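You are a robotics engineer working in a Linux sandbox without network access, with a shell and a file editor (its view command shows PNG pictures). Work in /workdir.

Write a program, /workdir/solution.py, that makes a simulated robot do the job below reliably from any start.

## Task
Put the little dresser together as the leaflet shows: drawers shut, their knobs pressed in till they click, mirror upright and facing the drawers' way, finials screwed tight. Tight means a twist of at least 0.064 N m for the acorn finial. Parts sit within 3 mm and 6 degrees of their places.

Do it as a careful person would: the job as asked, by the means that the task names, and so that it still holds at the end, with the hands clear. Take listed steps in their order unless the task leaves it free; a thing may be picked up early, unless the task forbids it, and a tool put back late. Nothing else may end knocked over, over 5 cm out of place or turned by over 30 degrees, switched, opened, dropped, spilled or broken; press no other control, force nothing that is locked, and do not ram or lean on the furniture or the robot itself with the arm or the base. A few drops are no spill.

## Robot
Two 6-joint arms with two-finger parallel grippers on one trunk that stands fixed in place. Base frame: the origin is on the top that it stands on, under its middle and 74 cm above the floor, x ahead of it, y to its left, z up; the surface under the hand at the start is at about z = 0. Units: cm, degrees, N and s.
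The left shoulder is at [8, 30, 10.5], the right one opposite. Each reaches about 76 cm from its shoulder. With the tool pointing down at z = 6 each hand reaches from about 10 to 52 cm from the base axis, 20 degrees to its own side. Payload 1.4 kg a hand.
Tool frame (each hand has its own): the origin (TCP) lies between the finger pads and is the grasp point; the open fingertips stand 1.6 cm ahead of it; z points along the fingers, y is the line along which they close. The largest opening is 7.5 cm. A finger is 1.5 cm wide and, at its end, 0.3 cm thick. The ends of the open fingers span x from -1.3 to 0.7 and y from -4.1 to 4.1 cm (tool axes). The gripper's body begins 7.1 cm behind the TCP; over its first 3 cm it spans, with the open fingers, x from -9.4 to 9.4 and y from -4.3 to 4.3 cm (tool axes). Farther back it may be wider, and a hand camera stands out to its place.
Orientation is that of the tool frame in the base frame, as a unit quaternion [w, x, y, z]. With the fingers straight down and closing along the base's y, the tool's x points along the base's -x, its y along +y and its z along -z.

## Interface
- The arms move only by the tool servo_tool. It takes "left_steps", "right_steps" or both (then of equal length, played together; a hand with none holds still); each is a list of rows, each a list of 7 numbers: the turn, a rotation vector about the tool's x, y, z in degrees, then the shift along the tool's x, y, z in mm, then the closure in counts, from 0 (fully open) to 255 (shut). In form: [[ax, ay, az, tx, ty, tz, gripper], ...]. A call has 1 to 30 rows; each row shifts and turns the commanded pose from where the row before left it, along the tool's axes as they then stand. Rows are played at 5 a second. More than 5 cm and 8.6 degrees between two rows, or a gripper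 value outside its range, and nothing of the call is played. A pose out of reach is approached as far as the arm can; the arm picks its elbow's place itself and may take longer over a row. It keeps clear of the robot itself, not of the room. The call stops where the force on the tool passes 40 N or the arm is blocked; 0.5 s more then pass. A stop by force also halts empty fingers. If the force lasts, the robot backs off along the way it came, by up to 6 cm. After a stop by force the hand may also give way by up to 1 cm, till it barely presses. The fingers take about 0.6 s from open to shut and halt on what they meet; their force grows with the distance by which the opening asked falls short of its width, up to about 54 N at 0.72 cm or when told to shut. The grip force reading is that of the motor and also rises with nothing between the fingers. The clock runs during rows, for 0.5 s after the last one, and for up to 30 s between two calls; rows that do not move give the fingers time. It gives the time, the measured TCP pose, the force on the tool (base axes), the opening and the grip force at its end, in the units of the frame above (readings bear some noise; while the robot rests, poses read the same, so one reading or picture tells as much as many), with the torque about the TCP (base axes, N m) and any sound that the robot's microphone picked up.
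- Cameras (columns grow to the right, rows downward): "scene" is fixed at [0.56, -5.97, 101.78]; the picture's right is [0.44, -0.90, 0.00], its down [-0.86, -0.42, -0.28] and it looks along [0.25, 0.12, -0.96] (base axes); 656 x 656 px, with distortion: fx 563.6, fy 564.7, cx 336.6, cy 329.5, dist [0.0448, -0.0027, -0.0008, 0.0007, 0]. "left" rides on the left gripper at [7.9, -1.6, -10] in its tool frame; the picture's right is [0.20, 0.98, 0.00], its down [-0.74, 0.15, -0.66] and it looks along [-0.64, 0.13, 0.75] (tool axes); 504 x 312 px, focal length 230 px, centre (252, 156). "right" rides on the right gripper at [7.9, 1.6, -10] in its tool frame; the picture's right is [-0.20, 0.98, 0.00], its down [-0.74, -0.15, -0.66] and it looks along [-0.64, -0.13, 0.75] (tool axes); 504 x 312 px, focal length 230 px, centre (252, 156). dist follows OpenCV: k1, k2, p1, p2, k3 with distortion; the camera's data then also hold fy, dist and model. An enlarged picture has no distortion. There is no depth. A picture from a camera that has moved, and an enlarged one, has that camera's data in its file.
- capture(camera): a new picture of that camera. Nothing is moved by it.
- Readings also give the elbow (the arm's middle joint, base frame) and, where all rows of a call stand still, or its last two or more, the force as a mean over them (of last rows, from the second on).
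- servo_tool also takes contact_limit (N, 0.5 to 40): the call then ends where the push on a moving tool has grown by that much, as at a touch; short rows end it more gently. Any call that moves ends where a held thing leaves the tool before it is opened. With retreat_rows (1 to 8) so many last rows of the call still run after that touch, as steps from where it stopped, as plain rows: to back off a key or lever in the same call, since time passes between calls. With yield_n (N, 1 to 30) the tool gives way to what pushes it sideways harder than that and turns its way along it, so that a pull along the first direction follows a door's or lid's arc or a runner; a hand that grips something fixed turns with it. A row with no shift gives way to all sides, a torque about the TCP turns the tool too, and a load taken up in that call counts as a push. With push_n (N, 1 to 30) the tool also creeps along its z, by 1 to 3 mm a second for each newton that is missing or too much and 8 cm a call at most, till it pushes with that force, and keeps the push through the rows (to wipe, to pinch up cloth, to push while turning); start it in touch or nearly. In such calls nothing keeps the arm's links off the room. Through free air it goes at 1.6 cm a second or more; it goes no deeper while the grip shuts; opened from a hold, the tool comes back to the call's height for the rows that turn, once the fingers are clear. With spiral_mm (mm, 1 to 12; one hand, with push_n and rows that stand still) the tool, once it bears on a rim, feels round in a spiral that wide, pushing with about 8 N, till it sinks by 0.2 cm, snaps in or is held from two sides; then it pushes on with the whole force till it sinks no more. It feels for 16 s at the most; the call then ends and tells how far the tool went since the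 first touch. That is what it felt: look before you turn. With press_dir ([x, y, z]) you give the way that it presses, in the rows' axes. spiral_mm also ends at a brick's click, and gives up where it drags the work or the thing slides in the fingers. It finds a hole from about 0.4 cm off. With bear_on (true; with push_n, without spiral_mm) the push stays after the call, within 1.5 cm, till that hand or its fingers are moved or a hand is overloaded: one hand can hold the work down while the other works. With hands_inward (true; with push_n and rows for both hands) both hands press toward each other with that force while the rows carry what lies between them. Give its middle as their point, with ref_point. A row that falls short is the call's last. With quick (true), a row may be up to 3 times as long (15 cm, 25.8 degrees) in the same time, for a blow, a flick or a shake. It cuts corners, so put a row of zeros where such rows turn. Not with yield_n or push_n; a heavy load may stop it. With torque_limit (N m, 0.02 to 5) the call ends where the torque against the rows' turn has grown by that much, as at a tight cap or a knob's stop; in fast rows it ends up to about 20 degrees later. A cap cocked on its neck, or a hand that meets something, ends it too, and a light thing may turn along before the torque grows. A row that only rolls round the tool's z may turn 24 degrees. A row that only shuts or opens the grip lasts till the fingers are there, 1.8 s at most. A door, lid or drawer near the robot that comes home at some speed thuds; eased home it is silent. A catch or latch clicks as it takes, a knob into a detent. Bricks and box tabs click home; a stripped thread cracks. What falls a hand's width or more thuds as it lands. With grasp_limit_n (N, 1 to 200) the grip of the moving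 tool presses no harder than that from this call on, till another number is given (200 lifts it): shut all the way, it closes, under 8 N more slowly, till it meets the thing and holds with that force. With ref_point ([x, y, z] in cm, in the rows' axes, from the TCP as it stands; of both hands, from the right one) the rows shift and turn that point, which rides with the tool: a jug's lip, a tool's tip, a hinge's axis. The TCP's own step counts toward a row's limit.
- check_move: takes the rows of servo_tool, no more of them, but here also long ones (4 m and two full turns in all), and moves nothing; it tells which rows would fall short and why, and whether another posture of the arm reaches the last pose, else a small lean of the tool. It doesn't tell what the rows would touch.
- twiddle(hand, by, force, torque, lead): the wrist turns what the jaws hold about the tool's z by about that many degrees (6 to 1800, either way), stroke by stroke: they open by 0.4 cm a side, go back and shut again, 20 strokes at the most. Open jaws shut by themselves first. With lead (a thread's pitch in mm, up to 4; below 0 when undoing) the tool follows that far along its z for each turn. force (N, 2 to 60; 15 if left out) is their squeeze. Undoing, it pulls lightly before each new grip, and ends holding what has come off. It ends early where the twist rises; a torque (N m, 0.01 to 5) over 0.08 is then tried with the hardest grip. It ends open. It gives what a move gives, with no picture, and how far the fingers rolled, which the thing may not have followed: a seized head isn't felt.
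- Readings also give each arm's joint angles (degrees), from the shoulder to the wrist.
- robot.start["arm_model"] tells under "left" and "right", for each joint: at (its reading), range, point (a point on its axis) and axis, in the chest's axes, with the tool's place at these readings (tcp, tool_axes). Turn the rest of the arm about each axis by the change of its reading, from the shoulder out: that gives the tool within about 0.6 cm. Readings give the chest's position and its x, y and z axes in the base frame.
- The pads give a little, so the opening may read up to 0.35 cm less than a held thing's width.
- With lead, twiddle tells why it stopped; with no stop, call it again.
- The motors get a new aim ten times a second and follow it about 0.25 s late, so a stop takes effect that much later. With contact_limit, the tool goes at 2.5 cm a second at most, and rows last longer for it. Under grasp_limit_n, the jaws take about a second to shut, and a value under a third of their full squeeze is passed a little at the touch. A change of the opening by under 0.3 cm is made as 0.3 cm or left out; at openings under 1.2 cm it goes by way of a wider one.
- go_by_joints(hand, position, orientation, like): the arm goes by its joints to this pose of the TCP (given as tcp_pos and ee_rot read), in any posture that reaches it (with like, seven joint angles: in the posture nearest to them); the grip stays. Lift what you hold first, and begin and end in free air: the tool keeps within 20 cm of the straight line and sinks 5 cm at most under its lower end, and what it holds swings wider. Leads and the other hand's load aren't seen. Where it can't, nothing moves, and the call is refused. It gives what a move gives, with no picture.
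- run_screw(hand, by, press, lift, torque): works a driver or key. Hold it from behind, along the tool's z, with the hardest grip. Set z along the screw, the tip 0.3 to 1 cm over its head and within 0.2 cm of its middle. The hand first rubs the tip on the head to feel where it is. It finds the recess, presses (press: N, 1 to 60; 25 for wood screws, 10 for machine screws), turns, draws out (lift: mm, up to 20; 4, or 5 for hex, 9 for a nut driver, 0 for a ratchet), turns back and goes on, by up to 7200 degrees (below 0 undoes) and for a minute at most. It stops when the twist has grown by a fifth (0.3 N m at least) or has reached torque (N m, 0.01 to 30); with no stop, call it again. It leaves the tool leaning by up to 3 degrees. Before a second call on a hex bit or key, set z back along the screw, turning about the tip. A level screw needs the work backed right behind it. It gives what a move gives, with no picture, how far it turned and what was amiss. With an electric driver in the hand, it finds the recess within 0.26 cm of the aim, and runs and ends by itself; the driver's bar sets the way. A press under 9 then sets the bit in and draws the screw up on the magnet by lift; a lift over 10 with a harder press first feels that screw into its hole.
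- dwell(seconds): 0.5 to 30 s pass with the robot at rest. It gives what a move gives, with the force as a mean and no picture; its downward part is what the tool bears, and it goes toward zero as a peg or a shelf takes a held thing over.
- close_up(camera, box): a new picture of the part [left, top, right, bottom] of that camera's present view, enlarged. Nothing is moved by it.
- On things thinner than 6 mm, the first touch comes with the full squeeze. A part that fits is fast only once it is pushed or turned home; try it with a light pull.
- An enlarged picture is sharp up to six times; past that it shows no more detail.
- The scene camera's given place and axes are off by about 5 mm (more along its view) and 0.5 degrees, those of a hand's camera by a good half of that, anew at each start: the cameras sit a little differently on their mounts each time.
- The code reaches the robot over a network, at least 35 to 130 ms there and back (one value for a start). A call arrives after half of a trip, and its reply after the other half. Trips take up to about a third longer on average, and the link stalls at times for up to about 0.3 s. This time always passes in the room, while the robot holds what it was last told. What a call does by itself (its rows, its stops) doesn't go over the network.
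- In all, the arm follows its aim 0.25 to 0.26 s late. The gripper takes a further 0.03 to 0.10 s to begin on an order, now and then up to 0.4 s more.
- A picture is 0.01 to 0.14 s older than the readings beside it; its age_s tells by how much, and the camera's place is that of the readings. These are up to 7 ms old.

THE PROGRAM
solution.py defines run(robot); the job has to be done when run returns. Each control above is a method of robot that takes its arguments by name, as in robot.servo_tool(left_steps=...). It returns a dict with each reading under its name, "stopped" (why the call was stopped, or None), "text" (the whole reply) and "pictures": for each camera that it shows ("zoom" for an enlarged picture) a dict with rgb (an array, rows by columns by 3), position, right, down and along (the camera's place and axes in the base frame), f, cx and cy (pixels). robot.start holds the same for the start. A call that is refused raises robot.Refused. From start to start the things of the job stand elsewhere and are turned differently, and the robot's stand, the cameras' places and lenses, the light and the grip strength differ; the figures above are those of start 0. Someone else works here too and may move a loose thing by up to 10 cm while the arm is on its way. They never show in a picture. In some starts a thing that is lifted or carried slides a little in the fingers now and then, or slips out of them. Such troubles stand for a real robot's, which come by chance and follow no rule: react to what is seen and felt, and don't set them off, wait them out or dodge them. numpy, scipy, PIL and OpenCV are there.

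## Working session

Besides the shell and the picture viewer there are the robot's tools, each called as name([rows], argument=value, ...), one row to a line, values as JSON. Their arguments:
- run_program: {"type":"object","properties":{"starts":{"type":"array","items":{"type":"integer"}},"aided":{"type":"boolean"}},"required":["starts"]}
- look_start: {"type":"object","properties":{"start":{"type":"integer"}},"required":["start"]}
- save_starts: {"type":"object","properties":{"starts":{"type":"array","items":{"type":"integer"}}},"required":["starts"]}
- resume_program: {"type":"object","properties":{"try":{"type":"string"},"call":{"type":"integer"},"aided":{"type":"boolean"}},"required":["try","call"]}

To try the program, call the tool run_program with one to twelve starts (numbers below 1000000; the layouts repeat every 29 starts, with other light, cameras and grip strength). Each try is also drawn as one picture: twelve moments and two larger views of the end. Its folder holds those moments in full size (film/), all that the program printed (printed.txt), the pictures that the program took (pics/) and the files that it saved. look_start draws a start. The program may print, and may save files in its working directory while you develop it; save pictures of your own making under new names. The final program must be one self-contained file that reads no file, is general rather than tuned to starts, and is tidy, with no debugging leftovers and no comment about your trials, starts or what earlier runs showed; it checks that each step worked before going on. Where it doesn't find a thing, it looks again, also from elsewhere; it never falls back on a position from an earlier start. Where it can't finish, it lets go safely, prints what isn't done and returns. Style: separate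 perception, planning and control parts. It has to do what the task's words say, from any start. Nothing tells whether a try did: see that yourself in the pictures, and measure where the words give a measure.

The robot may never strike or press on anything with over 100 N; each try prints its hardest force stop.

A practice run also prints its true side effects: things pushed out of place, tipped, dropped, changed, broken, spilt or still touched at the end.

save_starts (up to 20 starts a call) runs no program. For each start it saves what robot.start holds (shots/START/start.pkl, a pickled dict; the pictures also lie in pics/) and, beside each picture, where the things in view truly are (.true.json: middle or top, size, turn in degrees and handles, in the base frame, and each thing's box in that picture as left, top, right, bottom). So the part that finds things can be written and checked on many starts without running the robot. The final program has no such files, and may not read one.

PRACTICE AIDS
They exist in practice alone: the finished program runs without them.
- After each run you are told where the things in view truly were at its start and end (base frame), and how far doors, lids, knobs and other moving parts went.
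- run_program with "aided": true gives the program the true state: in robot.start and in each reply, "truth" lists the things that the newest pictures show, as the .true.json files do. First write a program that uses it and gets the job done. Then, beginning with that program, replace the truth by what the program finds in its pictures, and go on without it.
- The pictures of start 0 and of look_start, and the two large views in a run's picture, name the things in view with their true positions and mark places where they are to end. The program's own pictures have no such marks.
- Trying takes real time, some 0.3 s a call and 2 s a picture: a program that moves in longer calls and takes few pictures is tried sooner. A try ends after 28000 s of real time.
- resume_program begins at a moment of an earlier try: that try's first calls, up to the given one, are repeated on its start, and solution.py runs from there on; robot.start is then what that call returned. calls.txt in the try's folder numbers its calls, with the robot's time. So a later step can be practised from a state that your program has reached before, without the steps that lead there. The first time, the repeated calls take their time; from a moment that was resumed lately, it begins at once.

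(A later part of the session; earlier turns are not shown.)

run_program(starts=[0], aided=true)

```text
start 0: the program ran to its end; ended at 2 s after 12 calls; force stops 0; side effects: none; picture: runs/003_start0/film.png
truly, at the start (base frame, cm): little teal chest middle [26.8, 3.8, 4.9], turned -90.0 degrees; little drawer middle [21.5, 24.2, 2.8], turned -90.0 degrees; little drawer middle [35.0, 24.3, 2.8], turned -90.0 degrees; scalloped rail middle [26.4, -19.7, 2.4], turned -90.0 degrees; mirror post middle [19.3, -14.3, 8.4], turned -90.0 degrees; mirror post middle [19.4, -20.3, 8.4], turned 90.0 degrees; arched mirror middle [34.4, -19.7, 7.8], turned -90.0 degrees; brass drawer knob middle [20.7, 35.3, 2.4], turned -90.0 degrees; brass drawer knob middle [28.7, 35.3, 2.4], turned -90.0 degrees; acorn finial middle [16.5, -26.1, 1.8], turned 158.0 degrees; acorn finial middle [29.7, -29.8, 1.8], turned 124.0 degrees; yellow t-shirt middle [58.9, 20.6, 3.5], its own corners (two of the hem, then the upper outer ends) [[61.3, 14.6, 0.1], [56.6, 19.7, 0.1], [60.0, 31.2, 0.1], [62.8, 23.0, 0.1]], the middle of its top edge [61.0, 22.2, 7.7], 17% lying open; dresser leaflet middle [58.4, -11.0, 13.3], turned -90.0 degrees; dresser project board middle [28.7, 3.8, 1.4], turned -90.0 degrees
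truly, at the end (base frame, cm): little teal chest middle [26.8, 3.8, 4.9], turned -90.0 degrees; little drawer middle [21.5, 24.2, 2.8], turned -90.0 degrees; little drawer middle [35.0, 24.3, 2.8], turned -90.0 degrees; scalloped rail middle [26.4, -19.7, 2.4], turned -90.0 degrees; mirror post middle [19.3, -14.3, 8.4], turned -90.0 degrees; mirror post middle [19.4, -20.3, 8.4], turned 90.0 degrees; arched mirror middle [34.4, -19.7, 7.8], turned -90.0 degrees; brass drawer knob middle [20.7, 35.3, 2.4], turned -90.0 degrees; brass drawer knob middle [28.7, 35.3, 2.4], turned -90.0 degrees; acorn finial middle [16.5, -26.1, 1.8], turned 158.0 degrees; acorn finial middle [29.7, -29.8, 1.8], turned 124.0 degrees; yellow t-shirt middle [58.9, 20.6, 3.5], its own corners (two of the hem, then the upper outer ends) [[61.3, 14.6, 0.1], [56.6, 19.7, 0.1], [60.0, 31.2, 0.1], [62.8, 23.0, 0.1]], the middle of its top edge [61.0, 22.2, 7.7], 17% lying open; dresser leaflet middle [58.4, -11.0, 13.3], turned -90.0 degrees; dresser project board middle [28.7, 3.8, 1.4], turned -90.0 degrees
.6, 'cx': -249.1, 'cy': 1164.9, 'age_s': 0.101, 'rgb': (656, 656, 3)}
4.74 times; it has an f, cx and cy of its own {'position': array([  0.56,  -5.97, 101.78]), 'right': array([ 0.4425, -0.8968,  0.    ]), 'down': array([-0.8602, -0.4245, -0.2826]), 'along': array([ 0.2534,  0.125 , -0.9592]), 'f': 2669.6, 'cx': -763.2, 'cy': 979.5, 'age_s': 0.118, 'rgb': (656, 656, 3)}
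4.71 times; it has an f, cx and cy of its own {'position': array([  0.56,  -5.97, 101.78]), 'right': array([ 0.4425, -0.8968,  0.    ]), 'down': array([-0.8602, -0.4245, -0.2826]), 'along': array([ 0.2534,  0.125 , -0.9592]), 'f': 2654.0, 'cx': -156.7, 'cy': 746.7, 'age_s': 0.105, 'rgb': (656, 656, 3)}
4.72 times; it has an f, cx and cy of its own {'position': array([  0.56,  -5.97, 101.78]), 'right': array([ 0.4425, -0.8968,  0.    ]), 'down': array([-0.8602, -0.4245, -0.2826]), 'along': array([ 0.2534,  0.125 , -0.9592]), 'f': 2660.3, 'cx': -669.5, 'cy': 559.6, 'age_s': 0.092, 'rgb': (656, 656, 3)}
4.70 times; it has an f, cx and cy of its own {'position': array([  0.56,  -5.97, 101.78]), 'right': array([ 0.4425, -0.8968,  0.    ]), 'down': array([-0.8602, -0.4245, -0.2826]), 'along': array([ 0.2534,  0.125 , -0.9592]), 'f': 2650.9, 'cx': 781.0, 'cy': 559.5, 'age_s': 0.089, 'rgb': (656, 656, 3)}
4.69 times; it has an f, cx and cy of its own {'position': array([  0.56,  -5.97, 101.78]), 'right': array([ 0.4425, -0.8968,  0.    ]), 'down': array([-0.8602, -0.4245, -0.2826]), 'along': array([ 0.2534,  0.125 , -0.9592]), 'f': 2643.2, 'cx': 265.4, 'cy': 278.9, 'age_s': 0.109, 'rgb': (656, 656, 3)}
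4.12 times; it has an f, cx and cy of its own {'position': array([  0.56,  -5.97, 101.78]), 'right': array([ 0.4425, -0.8968,  0.    ]), 'down': array([-0.8602, -0.4245, -0.2826]), 'along': array([ 0.2534,  0.125 , -0.9592]), 'f': 2323.1, 'cx': -259.0, 'cy': 38.8, 'age_s': 0.096, 'rgb': (656, 656, 3)}
9.41 times; it has an f, cx and cy of its own {'position': array([  0.56,  -5.97, 101.78]), 'right': array([ 0.4425, -0.8968,  0.    ]), 'down': array([-0.8602, -0.4245, -0.2826]), 'along': array([ 0.2534,  0.125 , -0.9592]), 'f': 5304.9, 'cx': 1609.3, 'cy': 838.1, 'age_s': 0.106, 'rgb': (656, 656, 3)}
6.59 times; it has an f, cx and cy of its own {'position': array([  0.56,  -5.97, 101.78]), 'right': array([ 0.4425, -0.8968,  0.    ]), 'down': array([-0.8602, -0.4245, -0.2826]), 'along': array([ 0.2534,  0.125 , -0.9592]), 'f': 3714.4, 'cx': -416.0, 'cy': -331.1, 'age_s': 0.093, 'rgb': (656, 656, 3)}
```

View /workdir/runs/003_start0/film.png

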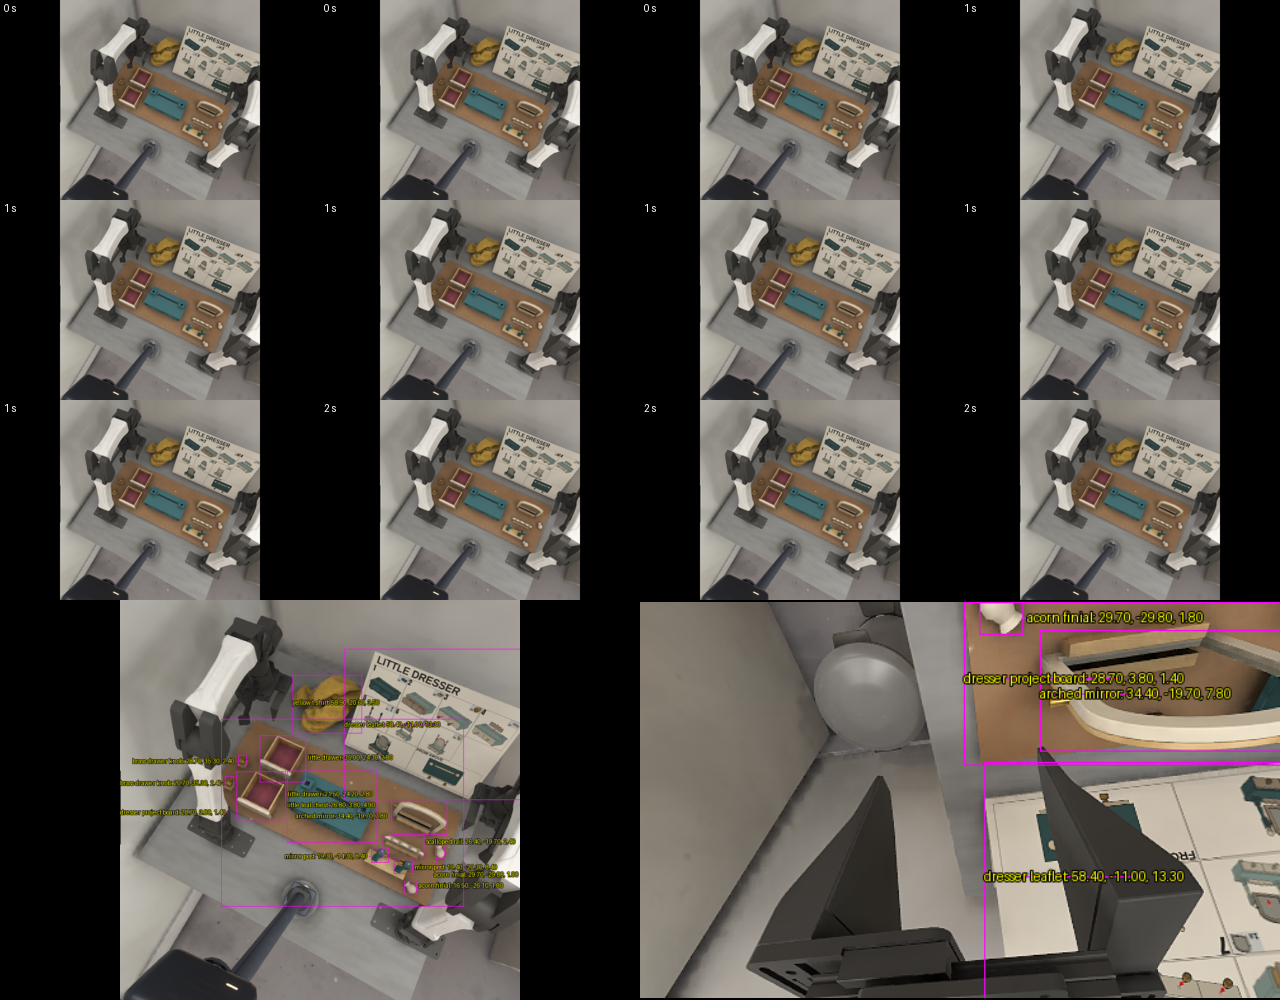

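View /workdir/runs/003_start0/pics/003_zoom.png

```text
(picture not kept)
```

View /workdir/runs/003_start0/pics/004_zoom.png

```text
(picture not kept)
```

View /workdir/runs/003_start0/pics/005_zoom.png

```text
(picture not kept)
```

View /workdir/runs/003_start0/pics/006_zoom.png

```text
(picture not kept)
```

View /workdir/runs/003_start0/pics/007_zoom.png

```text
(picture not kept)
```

View /workdir/runs/003_start0/pics/008_zoom.png

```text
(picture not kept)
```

View /workdir/runs/003_start0/pics/009_zoom.png

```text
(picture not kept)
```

View /workdir/runs/003_start0/pics/010_zoom.png

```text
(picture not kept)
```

```bash
cd /workdir; mkdir -p dev
python3 -c "
import pickle, numpy as np
np.set_printoptions(precision=2,suppress=True,linewidth=200)
for s in range(20):
    d=pickle.load(open(f'shots/{s}/start.pkl','rb'))
    p=d['pictures']['scene']
    print(s,d['chest position'],d['left_tcp_pos'],d['right_tcp_pos'],p['position'],p['along'],p['right'],p['f'],p['cx'],p['cy'],p['rgb'].shape, d['pictures']['left']['f'], d['pictures']['left']['rgb'].shape, d['arm_model']['left']['point'][0])
"
python3 -c "
from PIL import Image
W=Image.new('RGB',(328*5,328*4))
for s in range(20):
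    W.paste(Image.open(f'shots/{s}/pics/000_scene.png').resize((328,328),Image.LANCZOS),((s%5)*328,(s//5)*328))
W.save('dev/m.png')"
```

```text
0 [-0.01, -0.0, 10.49] [39.88, 29.29, 11.71] [39.82, -29.54, 12.49] [  0.56  -5.97 101.78] [ 0.25  0.12 -0.96] [ 0.44 -0.9   0.  ] 563.6 336.6 329.5 (656, 656, 3) 229.8 (312, 504, 3) [6.0, 30.0, -4.09]
1 [-0.0, -0.0, 10.5] [39.75, 29.32, 12.03] [39.53, -29.36, 12.72] [  2.15 -13.34 101.15] [ 0.25  0.19 -0.95] [ 0.61 -0.79  0.  ] 573.9 336.6 329.5 (656, 656, 3) 229.8 (312, 504, 3) [6.0, 30.0, -4.09]
2 [-0.01, 0.0, 10.48] [39.8, 29.34, 11.38] [39.89, -29.32, 12.17] [  9.09  -6.46 103.28] [ 0.16  0.11 -0.98] [ 0.56 -0.83  0.  ] 563.5 336.6 329.5 (656, 656, 3) 229.8 (312, 504, 3) [6.0, 30.0, -4.09]
3 [0.0, -0.0, 10.48] [39.85, 29.35, 11.6] [29.27, -37.42, 12.44] [  0.61  -5.59 102.13] [ 0.32  0.09 -0.94] [ 0.27 -0.96  0.  ] 590.8 336.6 329.5 (656, 656, 3) 229.8 (312, 504, 3) [6.0, 30.0, -4.09]
4 [-0.01, -0.0, 10.51] [39.84, 29.29, 11.27] [39.84, -29.43, 12.17] [-15.9   16.17 134.11] [ 0.33 -0.11 -0.94] [-0.32 -0.95  0.  ] 885.3 336.6 329.5 (656, 656, 3) 229.8 (312, 504, 3) [6.0, 30.0, -4.09]
5 [-0.02, 0.0, 10.5] [39.79, 29.37, 11.69] [30.62, -29.5, 12.44] [ -1.02 -66.3  118.31] [ 0.26  0.49 -0.83] [ 0.88 -0.47  0.  ] 885.3 336.6 329.5 (656, 656, 3) 229.8 (312, 504, 3) [6.0, 30.0, -4.09]
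6 [0.0, 0.01, 10.51] [39.79, 29.28, 11.42] [39.82, -29.32, 12.26] [ -0.22  -5.18 102.58] [ 0.25  0.14 -0.96] [ 0.47 -0.88  0.  ] 601.1 336.6 329.5 (656, 656, 3) 229.8 (312, 504, 3) [6.0, 30.0, -4.09]
7 [-0.02, -0.0, 10.49] [39.8, 29.32, 10.36] [39.85, -29.43, 12.25] [-12.69 -69.54 112.19] [ 0.29  0.55 -0.78] [ 0.88 -0.47  0.  ] 885.3 336.6 329.5 (656, 656, 3) 229.8 (312, 504, 3) [6.0, 30.0, -4.09]
8 [-0.02, -0.0, 10.5] [39.71, 29.34, 11.86] [39.77, -29.39, 12.5] [ -0.49  -7.29 102.26] [ 0.27  0.14 -0.95] [ 0.45 -0.89  0.  ] 563.0 336.6 329.5 (656, 656, 3) 229.8 (312, 504, 3) [6.0, 30.0, -4.09]
9 [-0.01, 0.01, 10.5] [39.76, 29.42, 11.51] [39.81, -29.4, 12.33] [ 11.15  -2.65 104.51] [ 0.17  0.09 -0.98] [ 0.45 -0.89  0.  ] 550.2 336.6 329.5 (656, 656, 3) 229.8 (312, 504, 3) [6.0, 30.0, -4.09]
10 [0.01, 0.02, 10.51] [39.87, 29.36, 11.4] [39.97, -29.84, 12.14] [-22.66 -88.25  93.25] [ 0.4   0.65 -0.64] [ 0.85 -0.53  0.  ] 885.3 336.6 329.5 (656, 656, 3) 229.8 (312, 504, 3) [6.0, 30.0, -4.09]
11 [-0.0, -0.01, 10.52] [39.84, 29.38, 11.47] [30.57, -29.36, 12.33] [  5.93 -26.96 101.65] [ 0.26  0.28 -0.92] [ 0.74 -0.68  0.  ] 545.0 336.6 329.5 (656, 656, 3) 229.8 (312, 504, 3) [6.0, 30.0, -4.09]
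12 [0.0, 0.0, 10.49] [39.78, 29.31, 11.14] [39.8, -29.49, 12.04] [  0.22 -17.73 101.18] [ 0.24  0.23 -0.94] [ 0.69 -0.73  0.  ] 650.7 336.6 329.5 (656, 656, 3) 229.8 (312, 504, 3) [6.0, 30.0, -4.09]
13 [-0.0, 0.0, 10.49] [39.69, 29.28, 12.0] [39.71, -29.31, 12.21] [  3.54 -10.59 102.81] [ 0.23  0.17 -0.96] [ 0.6 -0.8  0. ] 565.5 336.6 329.5 (656, 656, 3) 229.8 (312, 504, 3) [6.0, 30.0, -4.09]
14 [-0.01, 0.01, 10.5] [39.68, 29.32, 10.55] [39.82, -29.35, 12.28] [  0.91 -13.33 103.26] [ 0.25  0.22 -0.94] [ 0.65 -0.76  0.  ] 620.9 336.6 329.5 (656, 656, 3) 229.8 (312, 504, 3) [6.0, 30.0, -4.09]
15 [-0.01, 0.01, 10.48] [39.81, 29.3, 11.36] [39.82, -29.43, 12.17] [ -9.39  22.9  135.43] [ 0.27 -0.15 -0.95] [-0.5  -0.87  0.  ] 885.3 336.6 329.5 (656, 656, 3) 229.8 (312, 504, 3) [6.0, 30.0, -4.09]
16 [0.01, 0.02, 10.51] [39.75, 29.37, 11.37] [39.78, -29.3, 12.22] [  2.25 -13.05 103.94] [ 0.23  0.18 -0.96] [ 0.63 -0.78  0.  ] 558.7 336.6 329.5 (656, 656, 3) 229.8 (312, 504, 3) [6.0, 30.0, -4.09]
17 [0.01, 0.01, 10.52] [39.76, 29.35, 11.31] [39.83, -29.67, 12.19] [-23.99 -48.25  75.53] [ 0.55  0.49 -0.67] [ 0.67 -0.75  0.  ] 590.1 336.6 329.5 (656, 656, 3) 229.8 (312, 504, 3) [6.0, 30.0, -4.09]
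18 [-0.01, 0.0, 10.51] [39.77, 29.33, 11.39] [39.79, -29.4, 12.21] [ -0.2  -12.1  102.06] [ 0.26  0.21 -0.94] [ 0.62 -0.78  0.  ] 618.1 336.6 329.5 (656, 656, 3) 229.8 (312, 504, 3) [6.0, 30.0, -4.09]
19 [0.01, 0.01, 10.52] [39.72, 29.32, 11.42] [39.85, -29.9, 12.23] [  -4.65 -116.63   40.54] [ 0.33  0.91 -0.23] [ 0.94 -0.34  0.  ] 885.3 336.6 329.5 (656, 656, 3) 229.8 (312, 504, 3) [6.0, 30.0, -4.09]
```

View /workdir/dev/m.png

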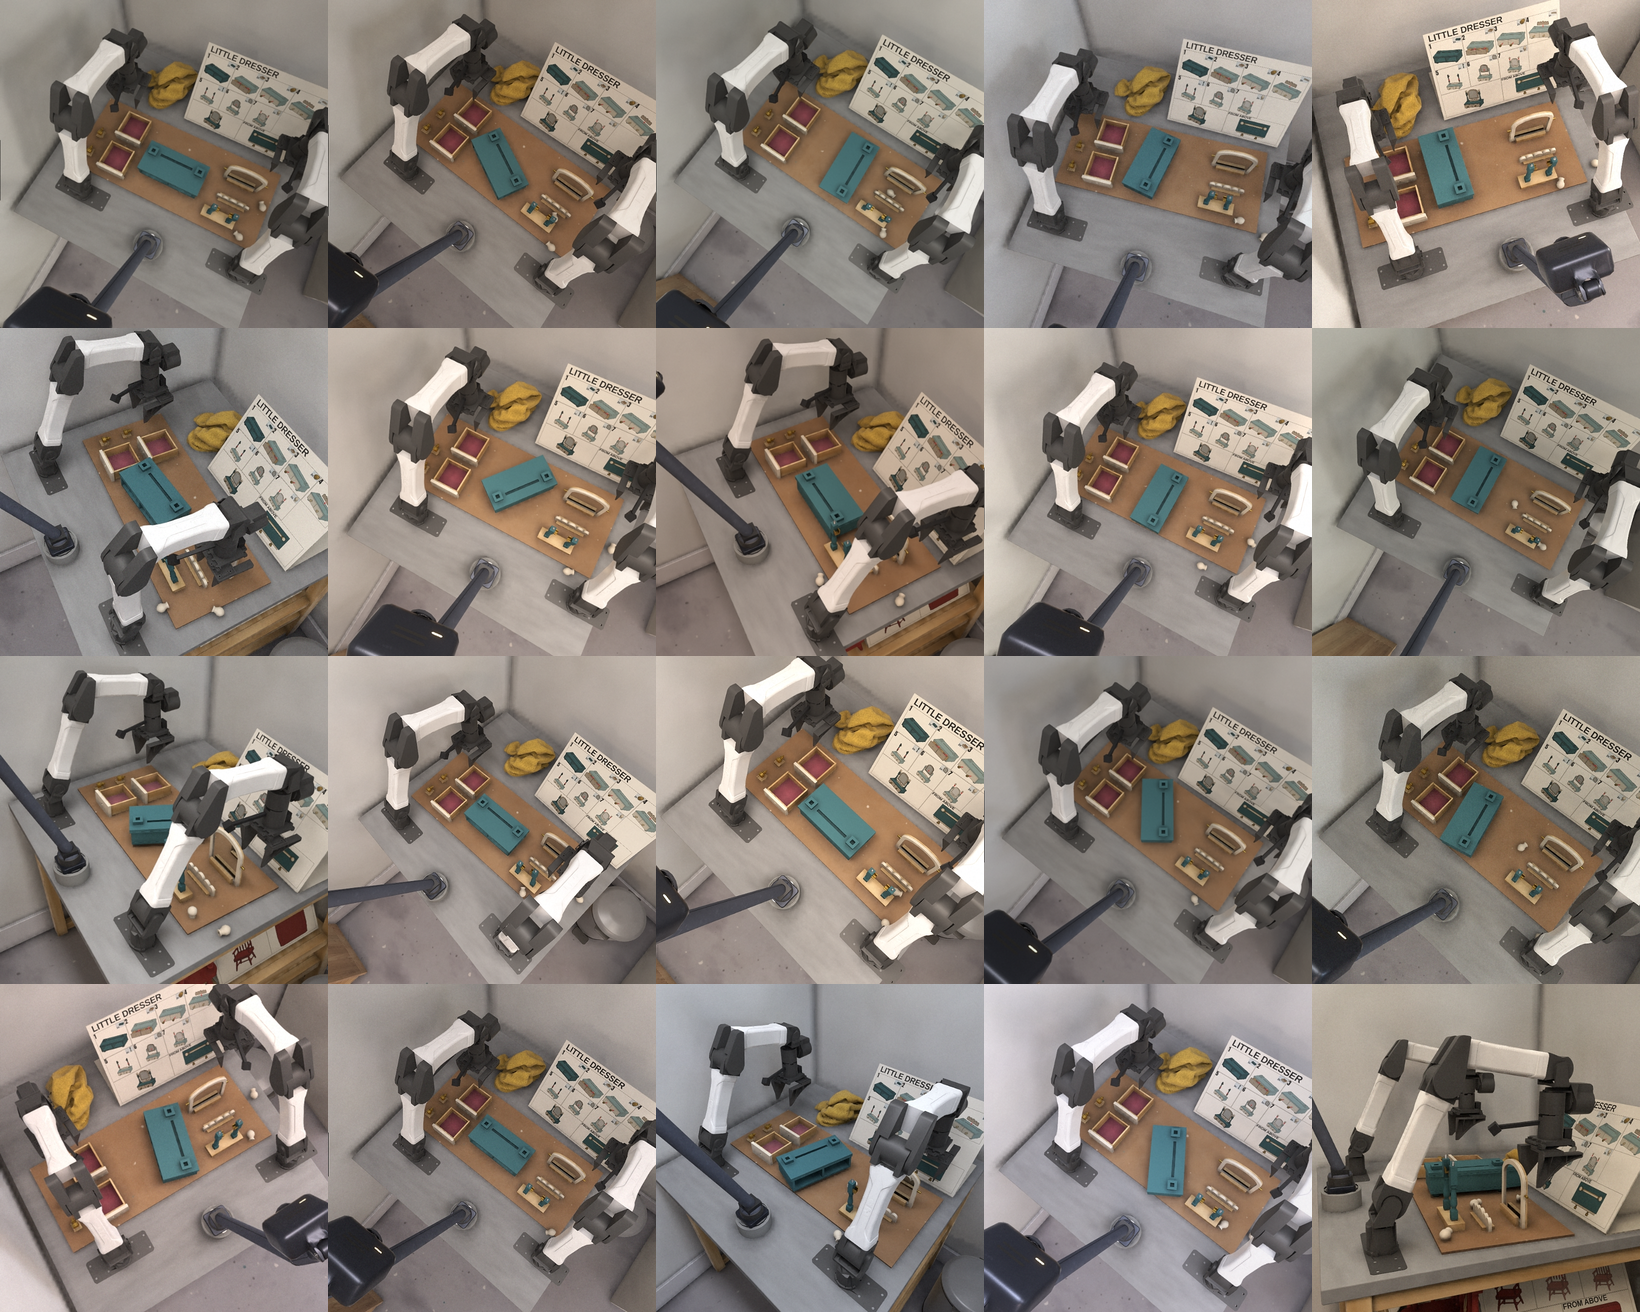

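```bash
cd /workdir; cat > dev/kin.py <<'EOF'
import numpy as np, pickle
from scipy.spatial.transform import Rotation as Rot
def rv(v): return Rot.from_rotvec(v).as_matrix()
class Arm:
    def __init__(s, m, chest):
        idx=[0,1,3,4,5,6]
        s.at=np.array(m['at'])[idx]; s.rng=np.array(m['range'])[idx]
        s.pt=np.array(m['point'])[idx]+chest; s.ax=np.array(m['axis'])[idx]; s.ax/=np.linalg.norm(s.ax,axis=1)[:,None]
        s.p0=np.array(m['tcp'])+chest; s.R0=Rot.from_matrix(np.array(m['tool_axes']).T).as_matrix()
    def fk(s,q):
        R=np.eye(3); t=np.zeros(3); P=[];A=[]
        for i in range(6):
            P.append(R@s.pt[i]+t); A.append(R@s.ax[i])
            Ri=rv(s.ax[i]*np.radians(q[i]-s.at[i]))
            t=t+R@(s.pt[i]-Ri@s.pt[i]); R=R@Ri
        return R@s.p0+t, R@s.R0, np.array(P), np.array(A)
    def ik(s,p,R,q=None,lim=True):
        q=(s.at if q is None else q).copy()
        for it in range(100):
            pp,RR,P,A=s.fk(q)
            e=np.r_[p-pp,20*Rot.from_matrix(R@RR.T).as_rotvec()]
            if np.abs(e).max()<1e-3: break
            J=np.vstack([np.cross(A,pp-P).T,20*A.T])
            d=np.degrees(np.linalg.solve(J.T@J+0.5*np.eye(6),J.T@e))
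            d*=min(1,20/np.abs(d).max()); q=q+d
            if lim: q=np.clip(q,s.rng[:,0],s.rng[:,1])
        return q,np.abs(e).max()
if __name__=='__main__':
    np.set_printoptions(precision=2,suppress=True,linewidth=200)
    d=pickle.load(open('shots/0/start.pkl','rb'))
    for side in ('left','right'):
        a=Arm(d['arm_model'][side],np.array(d['chest position']))
        p,R,P,A=a.fk(np.array([0,0,90,90,90,0.])); print(p,R,P,A,sep='\n')
    D=np.diag([-1.,1,-1])
    for z in (14,16,18,20,22,24,26):
        row=[]
        for r in (12,15,18,21,24,27,30,35,40,45):
            for t in range(0,90):
                q,e=a.ik(np.array([6+r,-30,z]),rv([0,-np.radians(t),0])@D,lim=False)
                if q[3]<=88: break
            row.append(t)
        print(z,row)
EOF
python3 dev/kin.py
cat > solution.py <<'EOF'
import numpy as np
def run(robot):
    for box in ([100,150,420,470],[200,330,310,440],[200,410,310,520],[270,420,380,530],[350,350,500,500],[240,340,400,500]):
        r = robot.close_up(camera='scene', box=box)
EOF
```

```text
[28.09 30.   18.86]
[[-1.  0. -0.]
 [ 0.  1. -0.]
 [ 0. -0. -1.]]
[[ 5.99 30.    6.4 ]
 [ 7.99 30.   10.49]
 [ 7.99 30.   36.89]
 [32.49 30.   42.9 ]
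 [36.44 30.   35.49]
 [32.48 30.   31.97]]
[[ 0.  0. -1.]
 [-0.  1.  0.]
 [-0.  1.  0.]
 [-0.  1.  0.]
 [ 1.  0.  0.]
 [ 0. -0.  1.]]
[ 28.09 -30.    18.86]
[[-1.  0. -0.]
 [ 0.  1. -0.]
 [ 0. -0. -1.]]
[[  5.99 -30.     6.4 ]
 [  7.99 -29.99  10.49]
 [  7.99 -30.    36.9 ]
 [ 32.48 -30.    42.89]
 [ 36.44 -30.    35.5 ]
 [ 32.49 -30.01  31.97]]
[[ 0.  0.  1.]
 [-0.  1.  0.]
 [-0.  1. -0.]
 [-0.  1. -0.]
 [-1. -0.  0.]
 [-0. -0. -1.]]
14 [0, 0, 0, 0, 0, 0, 0, 0, 5, 12]
16 [1, 0, 0, 0, 0, 0, 0, 3, 8, 15]
18 [10, 4, 2, 1, 1, 2, 3, 7, 12, 18]
20 [17, 11, 8, 6, 6, 6, 7, 11, 15, 21]
22 [24, 18, 14, 12, 11, 11, 12, 15, 19, 25]
24 [29, 24, 20, 17, 16, 16, 16, 18, 22, 28]
26 [34, 29, 25, 22, 21, 20, 21, 22, 26, 32]
```

run_program(starts=[19])

```text
start 19: the program ran to its end; ended at 0 s after 6 calls; force stops 0; side effects: none; picture: runs/004_start19/film.png
truly, at the start (base frame, cm): little teal chest middle [34.2, -0.5, 4.9], turned 173.0 degrees; little drawer middle [27.5, 19.5, 2.8], turned -93.0 degrees; little drawer middle [41.0, 18.9, 2.8], turned -93.0 degrees; scalloped rail middle [30.0, -24.7, 2.4], turned -93.0 degrees; mirror post middle [23.3, -18.8, 8.4], turned -93.0 degrees; mirror post middle [23.0, -24.8, 8.4], turned 87.0 degrees; arched mirror middle [38.0, -25.0, 7.8], turned -93.0 degrees; brass drawer knob middle [35.4, 30.2, 2.4], turned -93.0 degrees; acorn finial middle [19.4, -31.0, 1.8], turned -37.0 degrees; acorn finial middle [31.6, -15.5, 1.8], turned 123.0 degrees; dresser leaflet middle [63.0, -19.0, 13.3], turned -90.0 degrees; top rail middle [24.8, -26.5, -8.5], turned -90.0 degrees; yellow t-shirt middle [63.9, 15.6, 3.5], its own corners (two of the hem, then the upper outer ends) [[66.3, 9.6, 0.1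], [61.6, 14.7, 0.1], [65.0, 26.2, 0.1], [67.8, 18.0, 0.1]], the middle of its top edge [66.0, 17.2, 7.7], 17% lying open; dresser project board middle [33.6, -1.3, 1.4], turned -93.0 degrees; spindle middle [24.8, -31.3, -16.7], turned 90.0 degrees; split spindle middle [24.8, -28.1, -16.7], turned 90.0 degrees
truly, at the end (base frame, cm): little teal chest middle [34.2, -0.5, 4.9], turned 173.0 degrees; little drawer middle [27.5, 19.5, 2.8], turned -93.0 degrees; little drawer middle [41.0, 18.9, 2.8], turned -93.0 degrees; scalloped rail middle [30.0, -24.7, 2.4], turned -93.0 degrees; mirror post middle [23.3, -18.8, 8.4], turned -93.0 degrees; mirror post middle [23.0, -24.8, 8.4], turned 87.0 degrees; arched mirror middle [38.0, -25.0, 7.8], turned -93.0 degrees; brass drawer knob middle [35.4, 30.2, 2.4], turned -93.0 degrees; acorn finial middle [19.4, -31.0, 1.8], turned -37.0 degrees; acorn finial middle [31.6, -15.5, 1.8], turned 123.0 degrees; dresser leaflet middle [63.0, -19.0, 13.3], turned -90.0 degrees; top rail middle [24.8, -26.5, -8.5], turned -90.0 degrees; yellow t-shirt middle [63.9, 15.6, 3.5], its own corners (two of the hem, then the upper outer ends) [[66.3, 9.6, 0.1], [61.6, 14.7, 0.1], [65.0, 26.2, 0.1], [67.8, 18.0, 0.1]], the middle of its top edge [66.0, 17.2, 7.7], 17% lying open; dresser project board middle [33.6, -1.3, 1.4], turned -93.0 degrees; spindle middle [24.8, -31.3, -16.7], turned 90.0 degrees; split spindle middle [24.8, -28.1, -16.7], turned 90.0 degrees
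```

```bash
cd /workdir; cat > dev/mont.py <<'EOF'
import sys
from PIL import Image, ImageDraw
def mont(files,cols,out='dev/m.png',scale=1.0,label=True):
    ims=[Image.open(f).convert('RGB') if isinstance(f,str) else Image.fromarray(f) for f in files]
    ims=[i.resize((int(i.width*scale),int(i.height*scale)),Image.LANCZOS) if scale!=1 else i for i in ims]
    w=max(i.width for i in ims); h=max(i.height for i in ims)
    W=Image.new('RGB',(w*cols,h*((len(ims)+cols-1)//cols)))
    for k,i in enumerate(ims):
        if label and isinstance(files[k],str): ImageDraw.Draw(i).text((2,2),files[k].split('/')[-1][:-4],fill=(255,255,0))
        W.paste(i,((k%cols)*w,(k//cols)*h))
    W.save(out)
if __name__=='__main__':
    mont(sys.argv[3:],int(sys.argv[1]),scale=float(sys.argv[2]))
EOF
python3 dev/mont.py 2 1 runs/004_start19/pics/00[1235]_zoom.png
```

```text
(no output)
```

View /workdir/dev/m.png

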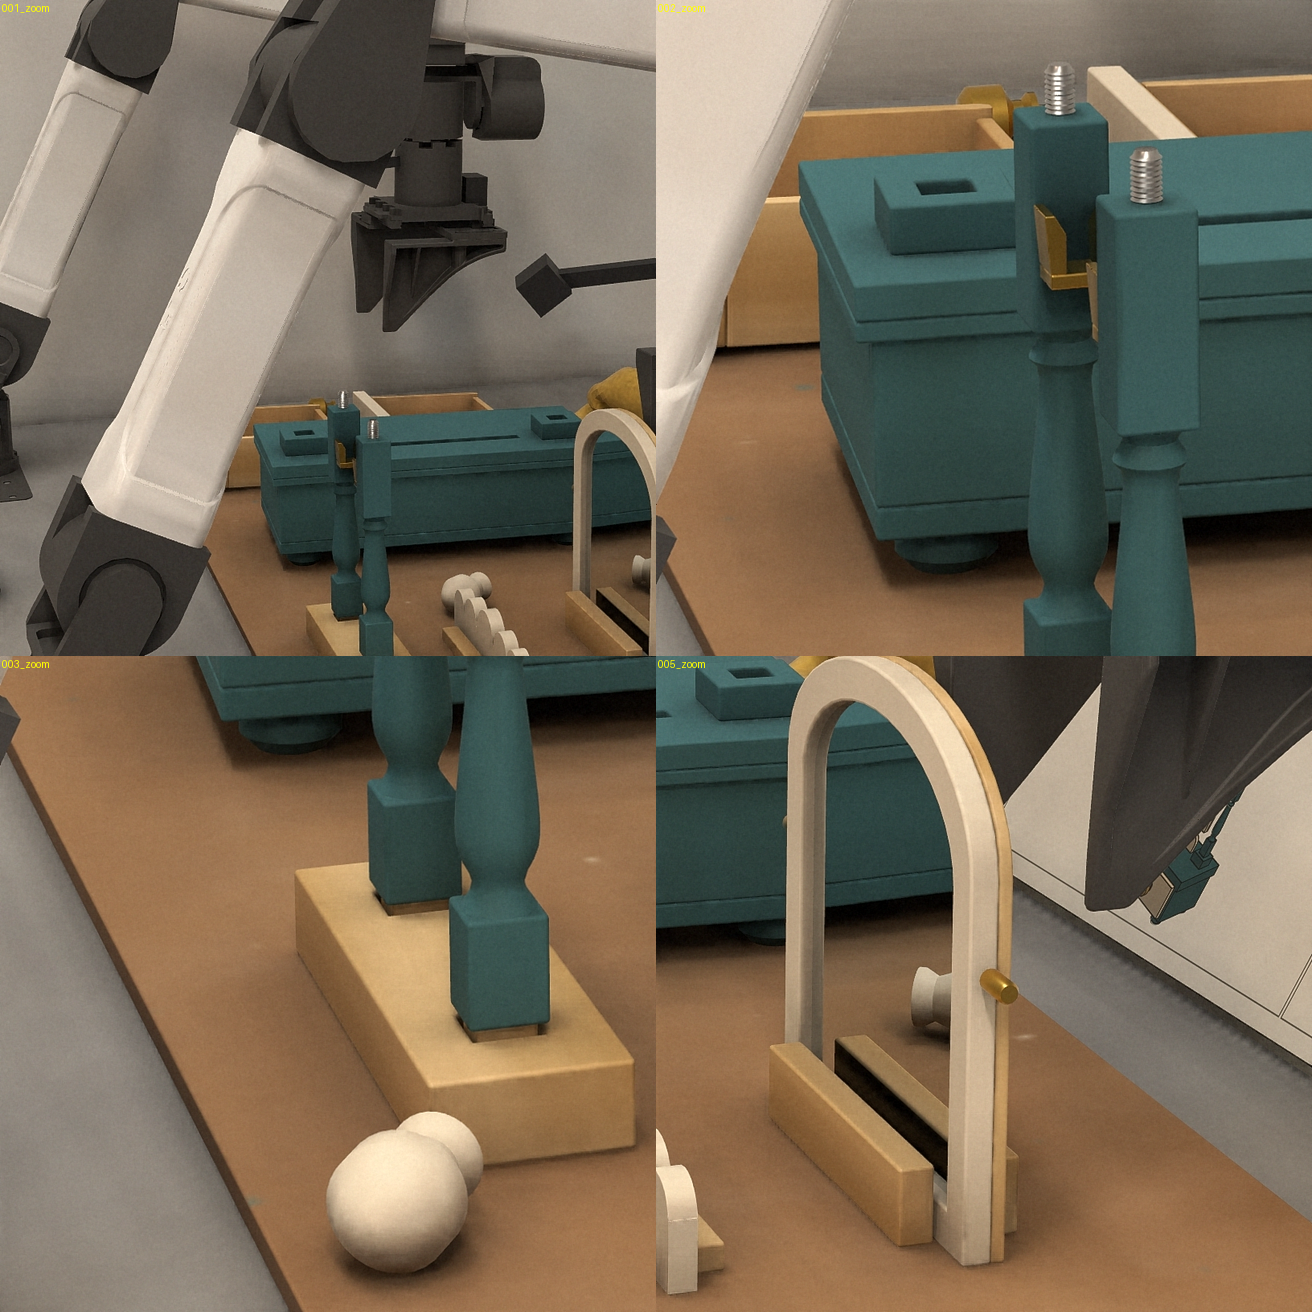

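```bash
cd /workdir; cat > dev/base.py <<'EOF'
import numpy as np, pickle
from scipy.spatial.transform import Rotation as Rot
np.set_printoptions(precision=2,suppress=True,linewidth=200)
def rv(v): return Rot.from_rotvec(v).as_matrix()
def Rx(a): return rv([np.radians(a),0,0])
def Ry(a): return rv([0,np.radians(a),0])
def Rz(a): return rv([0,0,np.radians(a)])
DOWN=np.diag([-1.,1,-1])
def tool(yaw,tilt=0,roll=0): return Rz(yaw)@Ry(-tilt)@DOWN@Rz(roll)
def quat(q): return Rot.from_quat([q[1],q[2],q[3],q[0]]).as_matrix()
LOG=[]
class H:
    def __init__(s,robot,side):
        s.r=robot; s.side=side; s.read(robot.start); s.cp=s.p.copy(); s.cR=s.R.copy(); s.g=0
    def read(s,r):
        s.p=np.array(r[s.side+'_tcp_pos']); s.R=quat(r[s.side+'_ee_rot']); s.q=np.array(r[s.side+'_joint angles']); s.last=r
    def go(s,p,R,g=None,step=2.5,hold=0,**kw):
        if g is not None: s.g=g
        p=np.array(p,float); w=Rot.from_matrix(s.cR.T@R).as_rotvec()
        n=int(max(1,np.ceil(np.linalg.norm(p-s.cp)/step),np.ceil(np.degrees(np.linalg.norm(w))/7)))
        rows=[];Rc=s.cR
        for i in range(n):
            rows.append(list(np.degrees(w)/n)+list(Rc.T@(p-s.cp)/n*10)+[s.g]); Rc=Rc@rv(w/n)
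        rows+=[[0]*6+[s.g]]*hold
        for i in range(0,len(rows),30):
            r=s.r.servo_tool(**{s.side+'_steps':[[float(x) for x in a] for a in rows[i:i+30]]},**kw)
        s.cp=p; s.cR=R; s.read(r)
        print(s.side,'t',r['t'],'cmd',p,'err',s.p-p,np.degrees(Rot.from_matrix(s.R@R.T).as_rotvec()),'q',s.q,'F',r[s.side+'_force'],r['stopped'],[k for k in r if 'reach' in k])
        return r
    def snap(s,name,box=None,cam=None):
        cam=cam or s.side
        r=s.r.capture(camera=cam) if box is None else s.r.close_up(camera=cam,box=box)
        pic=r['pictures'][cam if box is None else 'zoom']
        LOG.append(dict(name=name,side=s.side,cam=cam,pic=pic,p=s.p,R=s.R,q=s.q,box=box,g=s.g))
        return pic
def save(): pickle.dump(LOG,open('log.pkl','wb'))
EOF
cat dev/base.py > solution.py; cat >> solution.py <<'EOF'
def lookpose(target,yaw,tilt,d,side):
    R=tool(yaw,tilt); sg=1 if side=='left' else -1
    cam=np.array([7.9,-1.6*sg,-10]); al=np.array([-0.36,0.08*sg,0.93])
    return np.array(target)-R@(cam+al*d),R
def run(robot):
    L=H(robot,'left'); Rr=H(robot,'right')
    L.go(L.p,L.R); L.go(L.cp,L.cR); 
    L.go([30,25,14],tool(0)); L.go(L.cp,L.cR); L.go(L.cp,L.cR);L.snap('a')
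    L.go([22,25,12],tool(0)); L.snap('b')
    L.go([27,35,8],tool(0,10)); L.snap('c'); L.snap('c',[150,0,350,124])
    L.go([27,35,14],tool(0,10))
    L.go([27,22,15],tool(-30,10));L.snap('d')
    L.go([27,10,15],tool(-30,10));L.snap('e')
    L.go([22,8,14],tool(-20,10));L.snap('f')
    L.go([19,10,8],tool(-20,10));L.snap('g')
    L.go([19,10,14],tool(-20,10))
    L.go([27,25,16],tool(0,10))
    Rr.go([39,-30,21],tool(0,20))
    Rr.go([28,-20,22],tool(0,15)); Rr.snap('h')
    Rr.go([28,-20,22],tool(40,15)); Rr.snap('i')
    Rr.go([28,-10,22],tool(70,15)); Rr.snap('j')
    Rr.go([28,0,15],tool(70,15)); Rr.snap('k')
    Rr.go([28,0,15],tool(20,5)); Rr.snap('l')
    print(Rr.last['text'])
    save()
EOF
```

```text
(no output)
```

run_program(starts=[0])

```text
start 0: the program ran to its end; ended at 31 s after 33 calls; force stops 0; side effects: none; picture: runs/005_start0/film.png
truly, at the start (base frame, cm): little teal chest middle [26.8, 3.8, 4.9], turned -90.0 degrees; little drawer middle [21.5, 24.2, 2.8], turned -90.0 degrees; little drawer middle [35.0, 24.3, 2.8], turned -90.0 degrees; scalloped rail middle [26.4, -19.7, 2.4], turned -90.0 degrees; mirror post middle [19.3, -14.3, 8.4], turned -90.0 degrees; mirror post middle [19.4, -20.3, 8.4], turned 90.0 degrees; arched mirror middle [34.4, -19.7, 7.8], turned -90.0 degrees; brass drawer knob middle [20.7, 35.3, 2.4], turned -90.0 degrees; brass drawer knob middle [28.7, 35.3, 2.4], turned -90.0 degrees; acorn finial middle [16.5, -26.1, 1.8], turned 158.0 degrees; acorn finial middle [29.7, -29.8, 1.8], turned 124.0 degrees; yellow t-shirt middle [58.9, 20.6, 3.5], its own corners (two of the hem, then the upper outer ends) [[61.3, 14.6, 0.1], [56.6, 19.7, 0.1], [60.0, 31.2, 0.1], [62.8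, 23.0, 0.1]], the middle of its top edge [61.0, 22.2, 7.7], 17% lying open; dresser leaflet middle [58.4, -11.0, 13.3], turned -90.0 degrees; dresser project board middle [28.7, 3.8, 1.4], turned -90.0 degrees
truly, at the end (base frame, cm): little teal chest middle [26.8, 3.8, 4.9], turned -90.0 degrees; little drawer middle [21.5, 24.2, 2.8], turned -90.0 degrees; little drawer middle [35.0, 24.3, 2.8], turned -90.0 degrees; scalloped rail middle [26.4, -19.7, 2.4], turned -90.0 degrees; mirror post middle [19.3, -14.3, 8.4], turned -90.0 degrees; arched mirror middle [34.4, -19.7, 7.8], turned -90.0 degrees; brass drawer knob middle [20.8, 35.3, 2.4], turned -90.0 degrees; brass drawer knob middle [28.7, 35.3, 2.4], turned -90.0 degrees; dresser project board middle [28.7, 3.8, 1.4], turned -90.0 degrees; dresser leaflet middle [58.4, -11.0, 13.3], turned -90.0 degrees; yellow t-shirt middle [58.9, 20.6, 3.5], its own corners (two of the hem, then the upper outer ends) [[61.3, 14.6, 0.1], [56.6, 19.7, 0.1], [60.0, 31.2, 0.1], [62.8, 23.0, 0.1]], the middle of its top edge [61.0, 22.2, 7.7], 17% lying open
-3.7] None []
left t 11.4 cmd [27. 22. 15.] err [-0.1   0.02 -0.31] [-0.48 -0.45 -0.52] q [ 21.2 -10.5   0.  108.1  71.9  88.1  -9.1] F [-2.2, 2.7, -4.0] None []
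left t 13.1 cmd [27. 10. 15.] err [-0.53  0.42 -0.26] [-0.32  0.79 -1.37] q [42.7  3.3  0.  95.2 72.1 91.2 11.3] F [-2.4, 4.1, -4.2] None []
left t 14.6 cmd [22.  8. 14.] err [-0.12  0.01 -0.19] [ 0.68  1.35 -2.18] q [52.2  1.4  0.  99.3 72.  94.3 29.7] F [3.7, -3.9, 2.8] None []
left t 15.9 cmd [19. 10.  8.] err [0.19 0.21 1.54] [-0.29 -0.8  -0.84] q [ 54.7  -7.5   0.  117.4  61.2  96.   33.4] F [1.4, -0.1, 13.4] None []
left t 17.2 cmd [19. 10. 14.] err [ 0.48 -0.12 -0.39] [-0.76 -1.17 -0.16] q [ 54.7  -7.5   0.  108.1  69.8  96.2  34. ] F [-1.1, 4.0, -3.5] None []
left t 19.3 cmd [27. 25. 16.] err [-0.05  0.1  -0.44] [ 0.93 -0.79  1.23] q [ 13.  -12.1   0.  107.4  74.4  93.5  14. ] F [-3.1, 0.6, -2.9] None []
right t 20.8 cmd [ 39. -30.  21.] err [-0.07  0.34 -0.12] [0.63 1.11 1.04] q [ 0.2  7.7  0.  76.7 76.7 89.1 -0.6] F [5.1, 0.2, 4.5] None []
right t 22.6 cmd [ 28. -20.  22.] err [0.74 0.37 0.1 ] [ 0.94 -0.63  1.63] q [24.2 -5.5  0.  86.7 84.  95.1 22. ] F [4.1, 0.8, 3.6] None []
right t 24.7 cmd [ 28. -20.  22.] err [ 0.36 -0.11 -0.06] [-0.57  0.18 -1.42] q [ 24.1  -5.7   0.   87.3  84.3  86.7 -14. ] F [3.4, 1.9, 2.2] None []
right t 26.5 cmd [ 28. -10.  22.] err [ 0.12 -0.43 -0.18] [-0.12 -0.63 -1.97] q [ 41.8   4.8   0.   77.1  84.3  84.  -25.6] F [-3.8, -4.2, -5.7] None []
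right t 28.2 cmd [28.  0. 15.] err [-0.45 -0.7   0.14] [-0.38  1.17  1.1 ] q [ 53.3  17.7   0.   77.2  71.8  84.8 -17. ] F [-2.2, -3.6, -2.5] None []
right t 30.5 cmd [28.  0. 15.] err [-0.43  0.13  0.22] [ 1.39 -0.37  2.81] q [51.9 26.7  0.  64.5 83.1 91.7 29. ] F [-5.7, -7.1, -4.5] None []
t: 30.5
left_tcp_pos: [26.99, 25.09, 15.66]
left_ee_rot: [0.094, -0.005, 0.996, 0.006]
left_force: [-2.7, 0.0, -3.0]
left_moment: [0.06, -0.13, 0.11]
left_finger_gap: 7.5
left_grasp_force: 0.0
left_joint angles: [12.9, -12.0, 0.0, 107.2, 74.5, 93.1, 13.1]
left_elbow: [2.61, 30.78, 36.31]
right_tcp_pos: [27.57, 0.13, 15.22]
right_ee_rot: [0.048, -0.197, 0.979, 0.02]
right_force: [-5.7, -7.1, -4.5]
right_moment: [0.12, 0.04, 0.06]
right_finger_gap: 7.5
right_grasp_force: 0.0
right_joint angles: [51.9, 26.7, 0.0, 64.5, 83.1, 91.7, 29.0]
right_elbow: [14.6, -19.11, 34.11]
right joints allow a turn about the tool's z of: [80.0, -150.0]
chest position: [-0.01, -0.0, 10.49]
chest axes: [[1.0, 0.0, 0.0], [0.0, 1.0, 0.0], [0.0, 0.0, 1.0]]
```

```bash
cd /workdir; head -12 runs/005_start0/printed.txt; ls runs/005_start0 runs/005_start0/pics | tr '\n' ' '; python3 dev/mont.py 3 1 $(ls runs/005_start0/pics/*.png | grep -v 000_)
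```

```text
left t 0.8 cmd [39.88 29.29 11.71] err [ 0.01 -0.04  0.  ] [-0.   -0.   -0.11] q [ 0.7 25.1  0.  75.7 79.5 89.   1. ] F [-1.2, -0.3, -0.8] None []
left t 1.6 cmd [39.88 29.29 11.71] err [ 0.01 -0.04  0.  ] [-0.   -0.   -0.11] q [ 0.7 25.1  0.  75.7 79.5 89.   1. ] F [0.4, 0.5, -0.4] None []
left t 3.2 cmd [30. 25. 14.] err [ 0.35 -0.07 -0.07] [-1.03  0.11 -0.8 ] q [ 9.6  4.4  0.  96.8 78.8 89.   8.8] F [4.0, -0.4, 3.0] None []
left t 4.1 cmd [30. 25. 14.] err [ 0.3  -0.06 -0.13] [-0.46  0.23 -0.23] q [ 9.7  4.4  0.  97.  78.8 89.4  9.5] F [6.1, 0.4, 2.3] None []
left t 4.9 cmd [30. 25. 14.] err [ 0.3  -0.06 -0.13] [-0.46  0.34 -0.34] q [ 9.7  4.4  0.  97.  78.8 89.4  9.5] F [4.4, 0.8, 2.4] None []
left t 6.4 cmd [22. 25. 12.] err [-0.09 -0.04  0.24] [-0.23  1.15 -0.57] q [ 13.6 -12.9   0.  116.8  77.1  89.4  13. ] F [2.4, 1.1, 2.3] None []
left t 8.2 cmd [27. 35.  8.] err [-0.47  0.    0.56] [0.67 0.36 1.55] q [-12.3 -12.3   0.  123.6  59.2  88.9 -10.7] F [-0.2, -1.3, 2.5] None []
left t 9.6 cmd [27. 35. 14.] err [ 0.47  0.21 -0.23] [ 1.   -1.36  0.43] q [-12.3 -12.2   0.  111.7  69.1  88.6 -11.7] F [-2.4, -1.6, -3.7] None []
left t 11.4 cmd [27. 22. 15.] err [-0.1   0.02 -0.31] [-0.48 -0.45 -0.52] q [ 21.2 -10.5   0.  108.1  71.9  88.1  -9.1] F [-2.2, 2.7, -4.0] None []
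left t 13.1 cmd [27. 10. 15.] err [-0.53  0.42 -0.26] [-0.32  0.79 -1.37] q [42.7  3.3  0.  95.2 72.1 91.2 11.3] F [-2.4, 4.1, -4.2] None []
left t 14.6 cmd [22.  8. 14.] err [-0.12  0.01 -0.19] [ 0.68  1.35 -2.18] q [52.2  1.4  0.  99.3 72.  94.3 29.7] F [3.7, -3.9, 2.8] None []
left t 15.9 cmd [19. 10.  8.] err [0.19 0.21 1.54] [-0.29 -0.8  -0.84] q [ 54.7  -7.5   0.  117.4  61.2  96.   33.4] F [1.4, -0.1, 13.4] None []
runs/005_start0: calls.txt film film.png log.pkl pics printed.txt solution.py  runs/005_start0/pics: 000_left.json 000_left.png 000_right.json 000_right.png 000_scene.json 000_scene.png 006_left.json 006_left.png 009_left.json 009_left.png 011_left.json 011_left.png 012_zoom.json 012_zoom.png 016_left.json 016_left.png 018_left.json 018_left.png 020_left.json 020_left.png 022_left.json 022_left.png 029_right.json 029_right.png 031_right.json 031_right.png 033_right.json 033_right.png 036_right.json 036_right.png 038_right.json 038_right.png 
```

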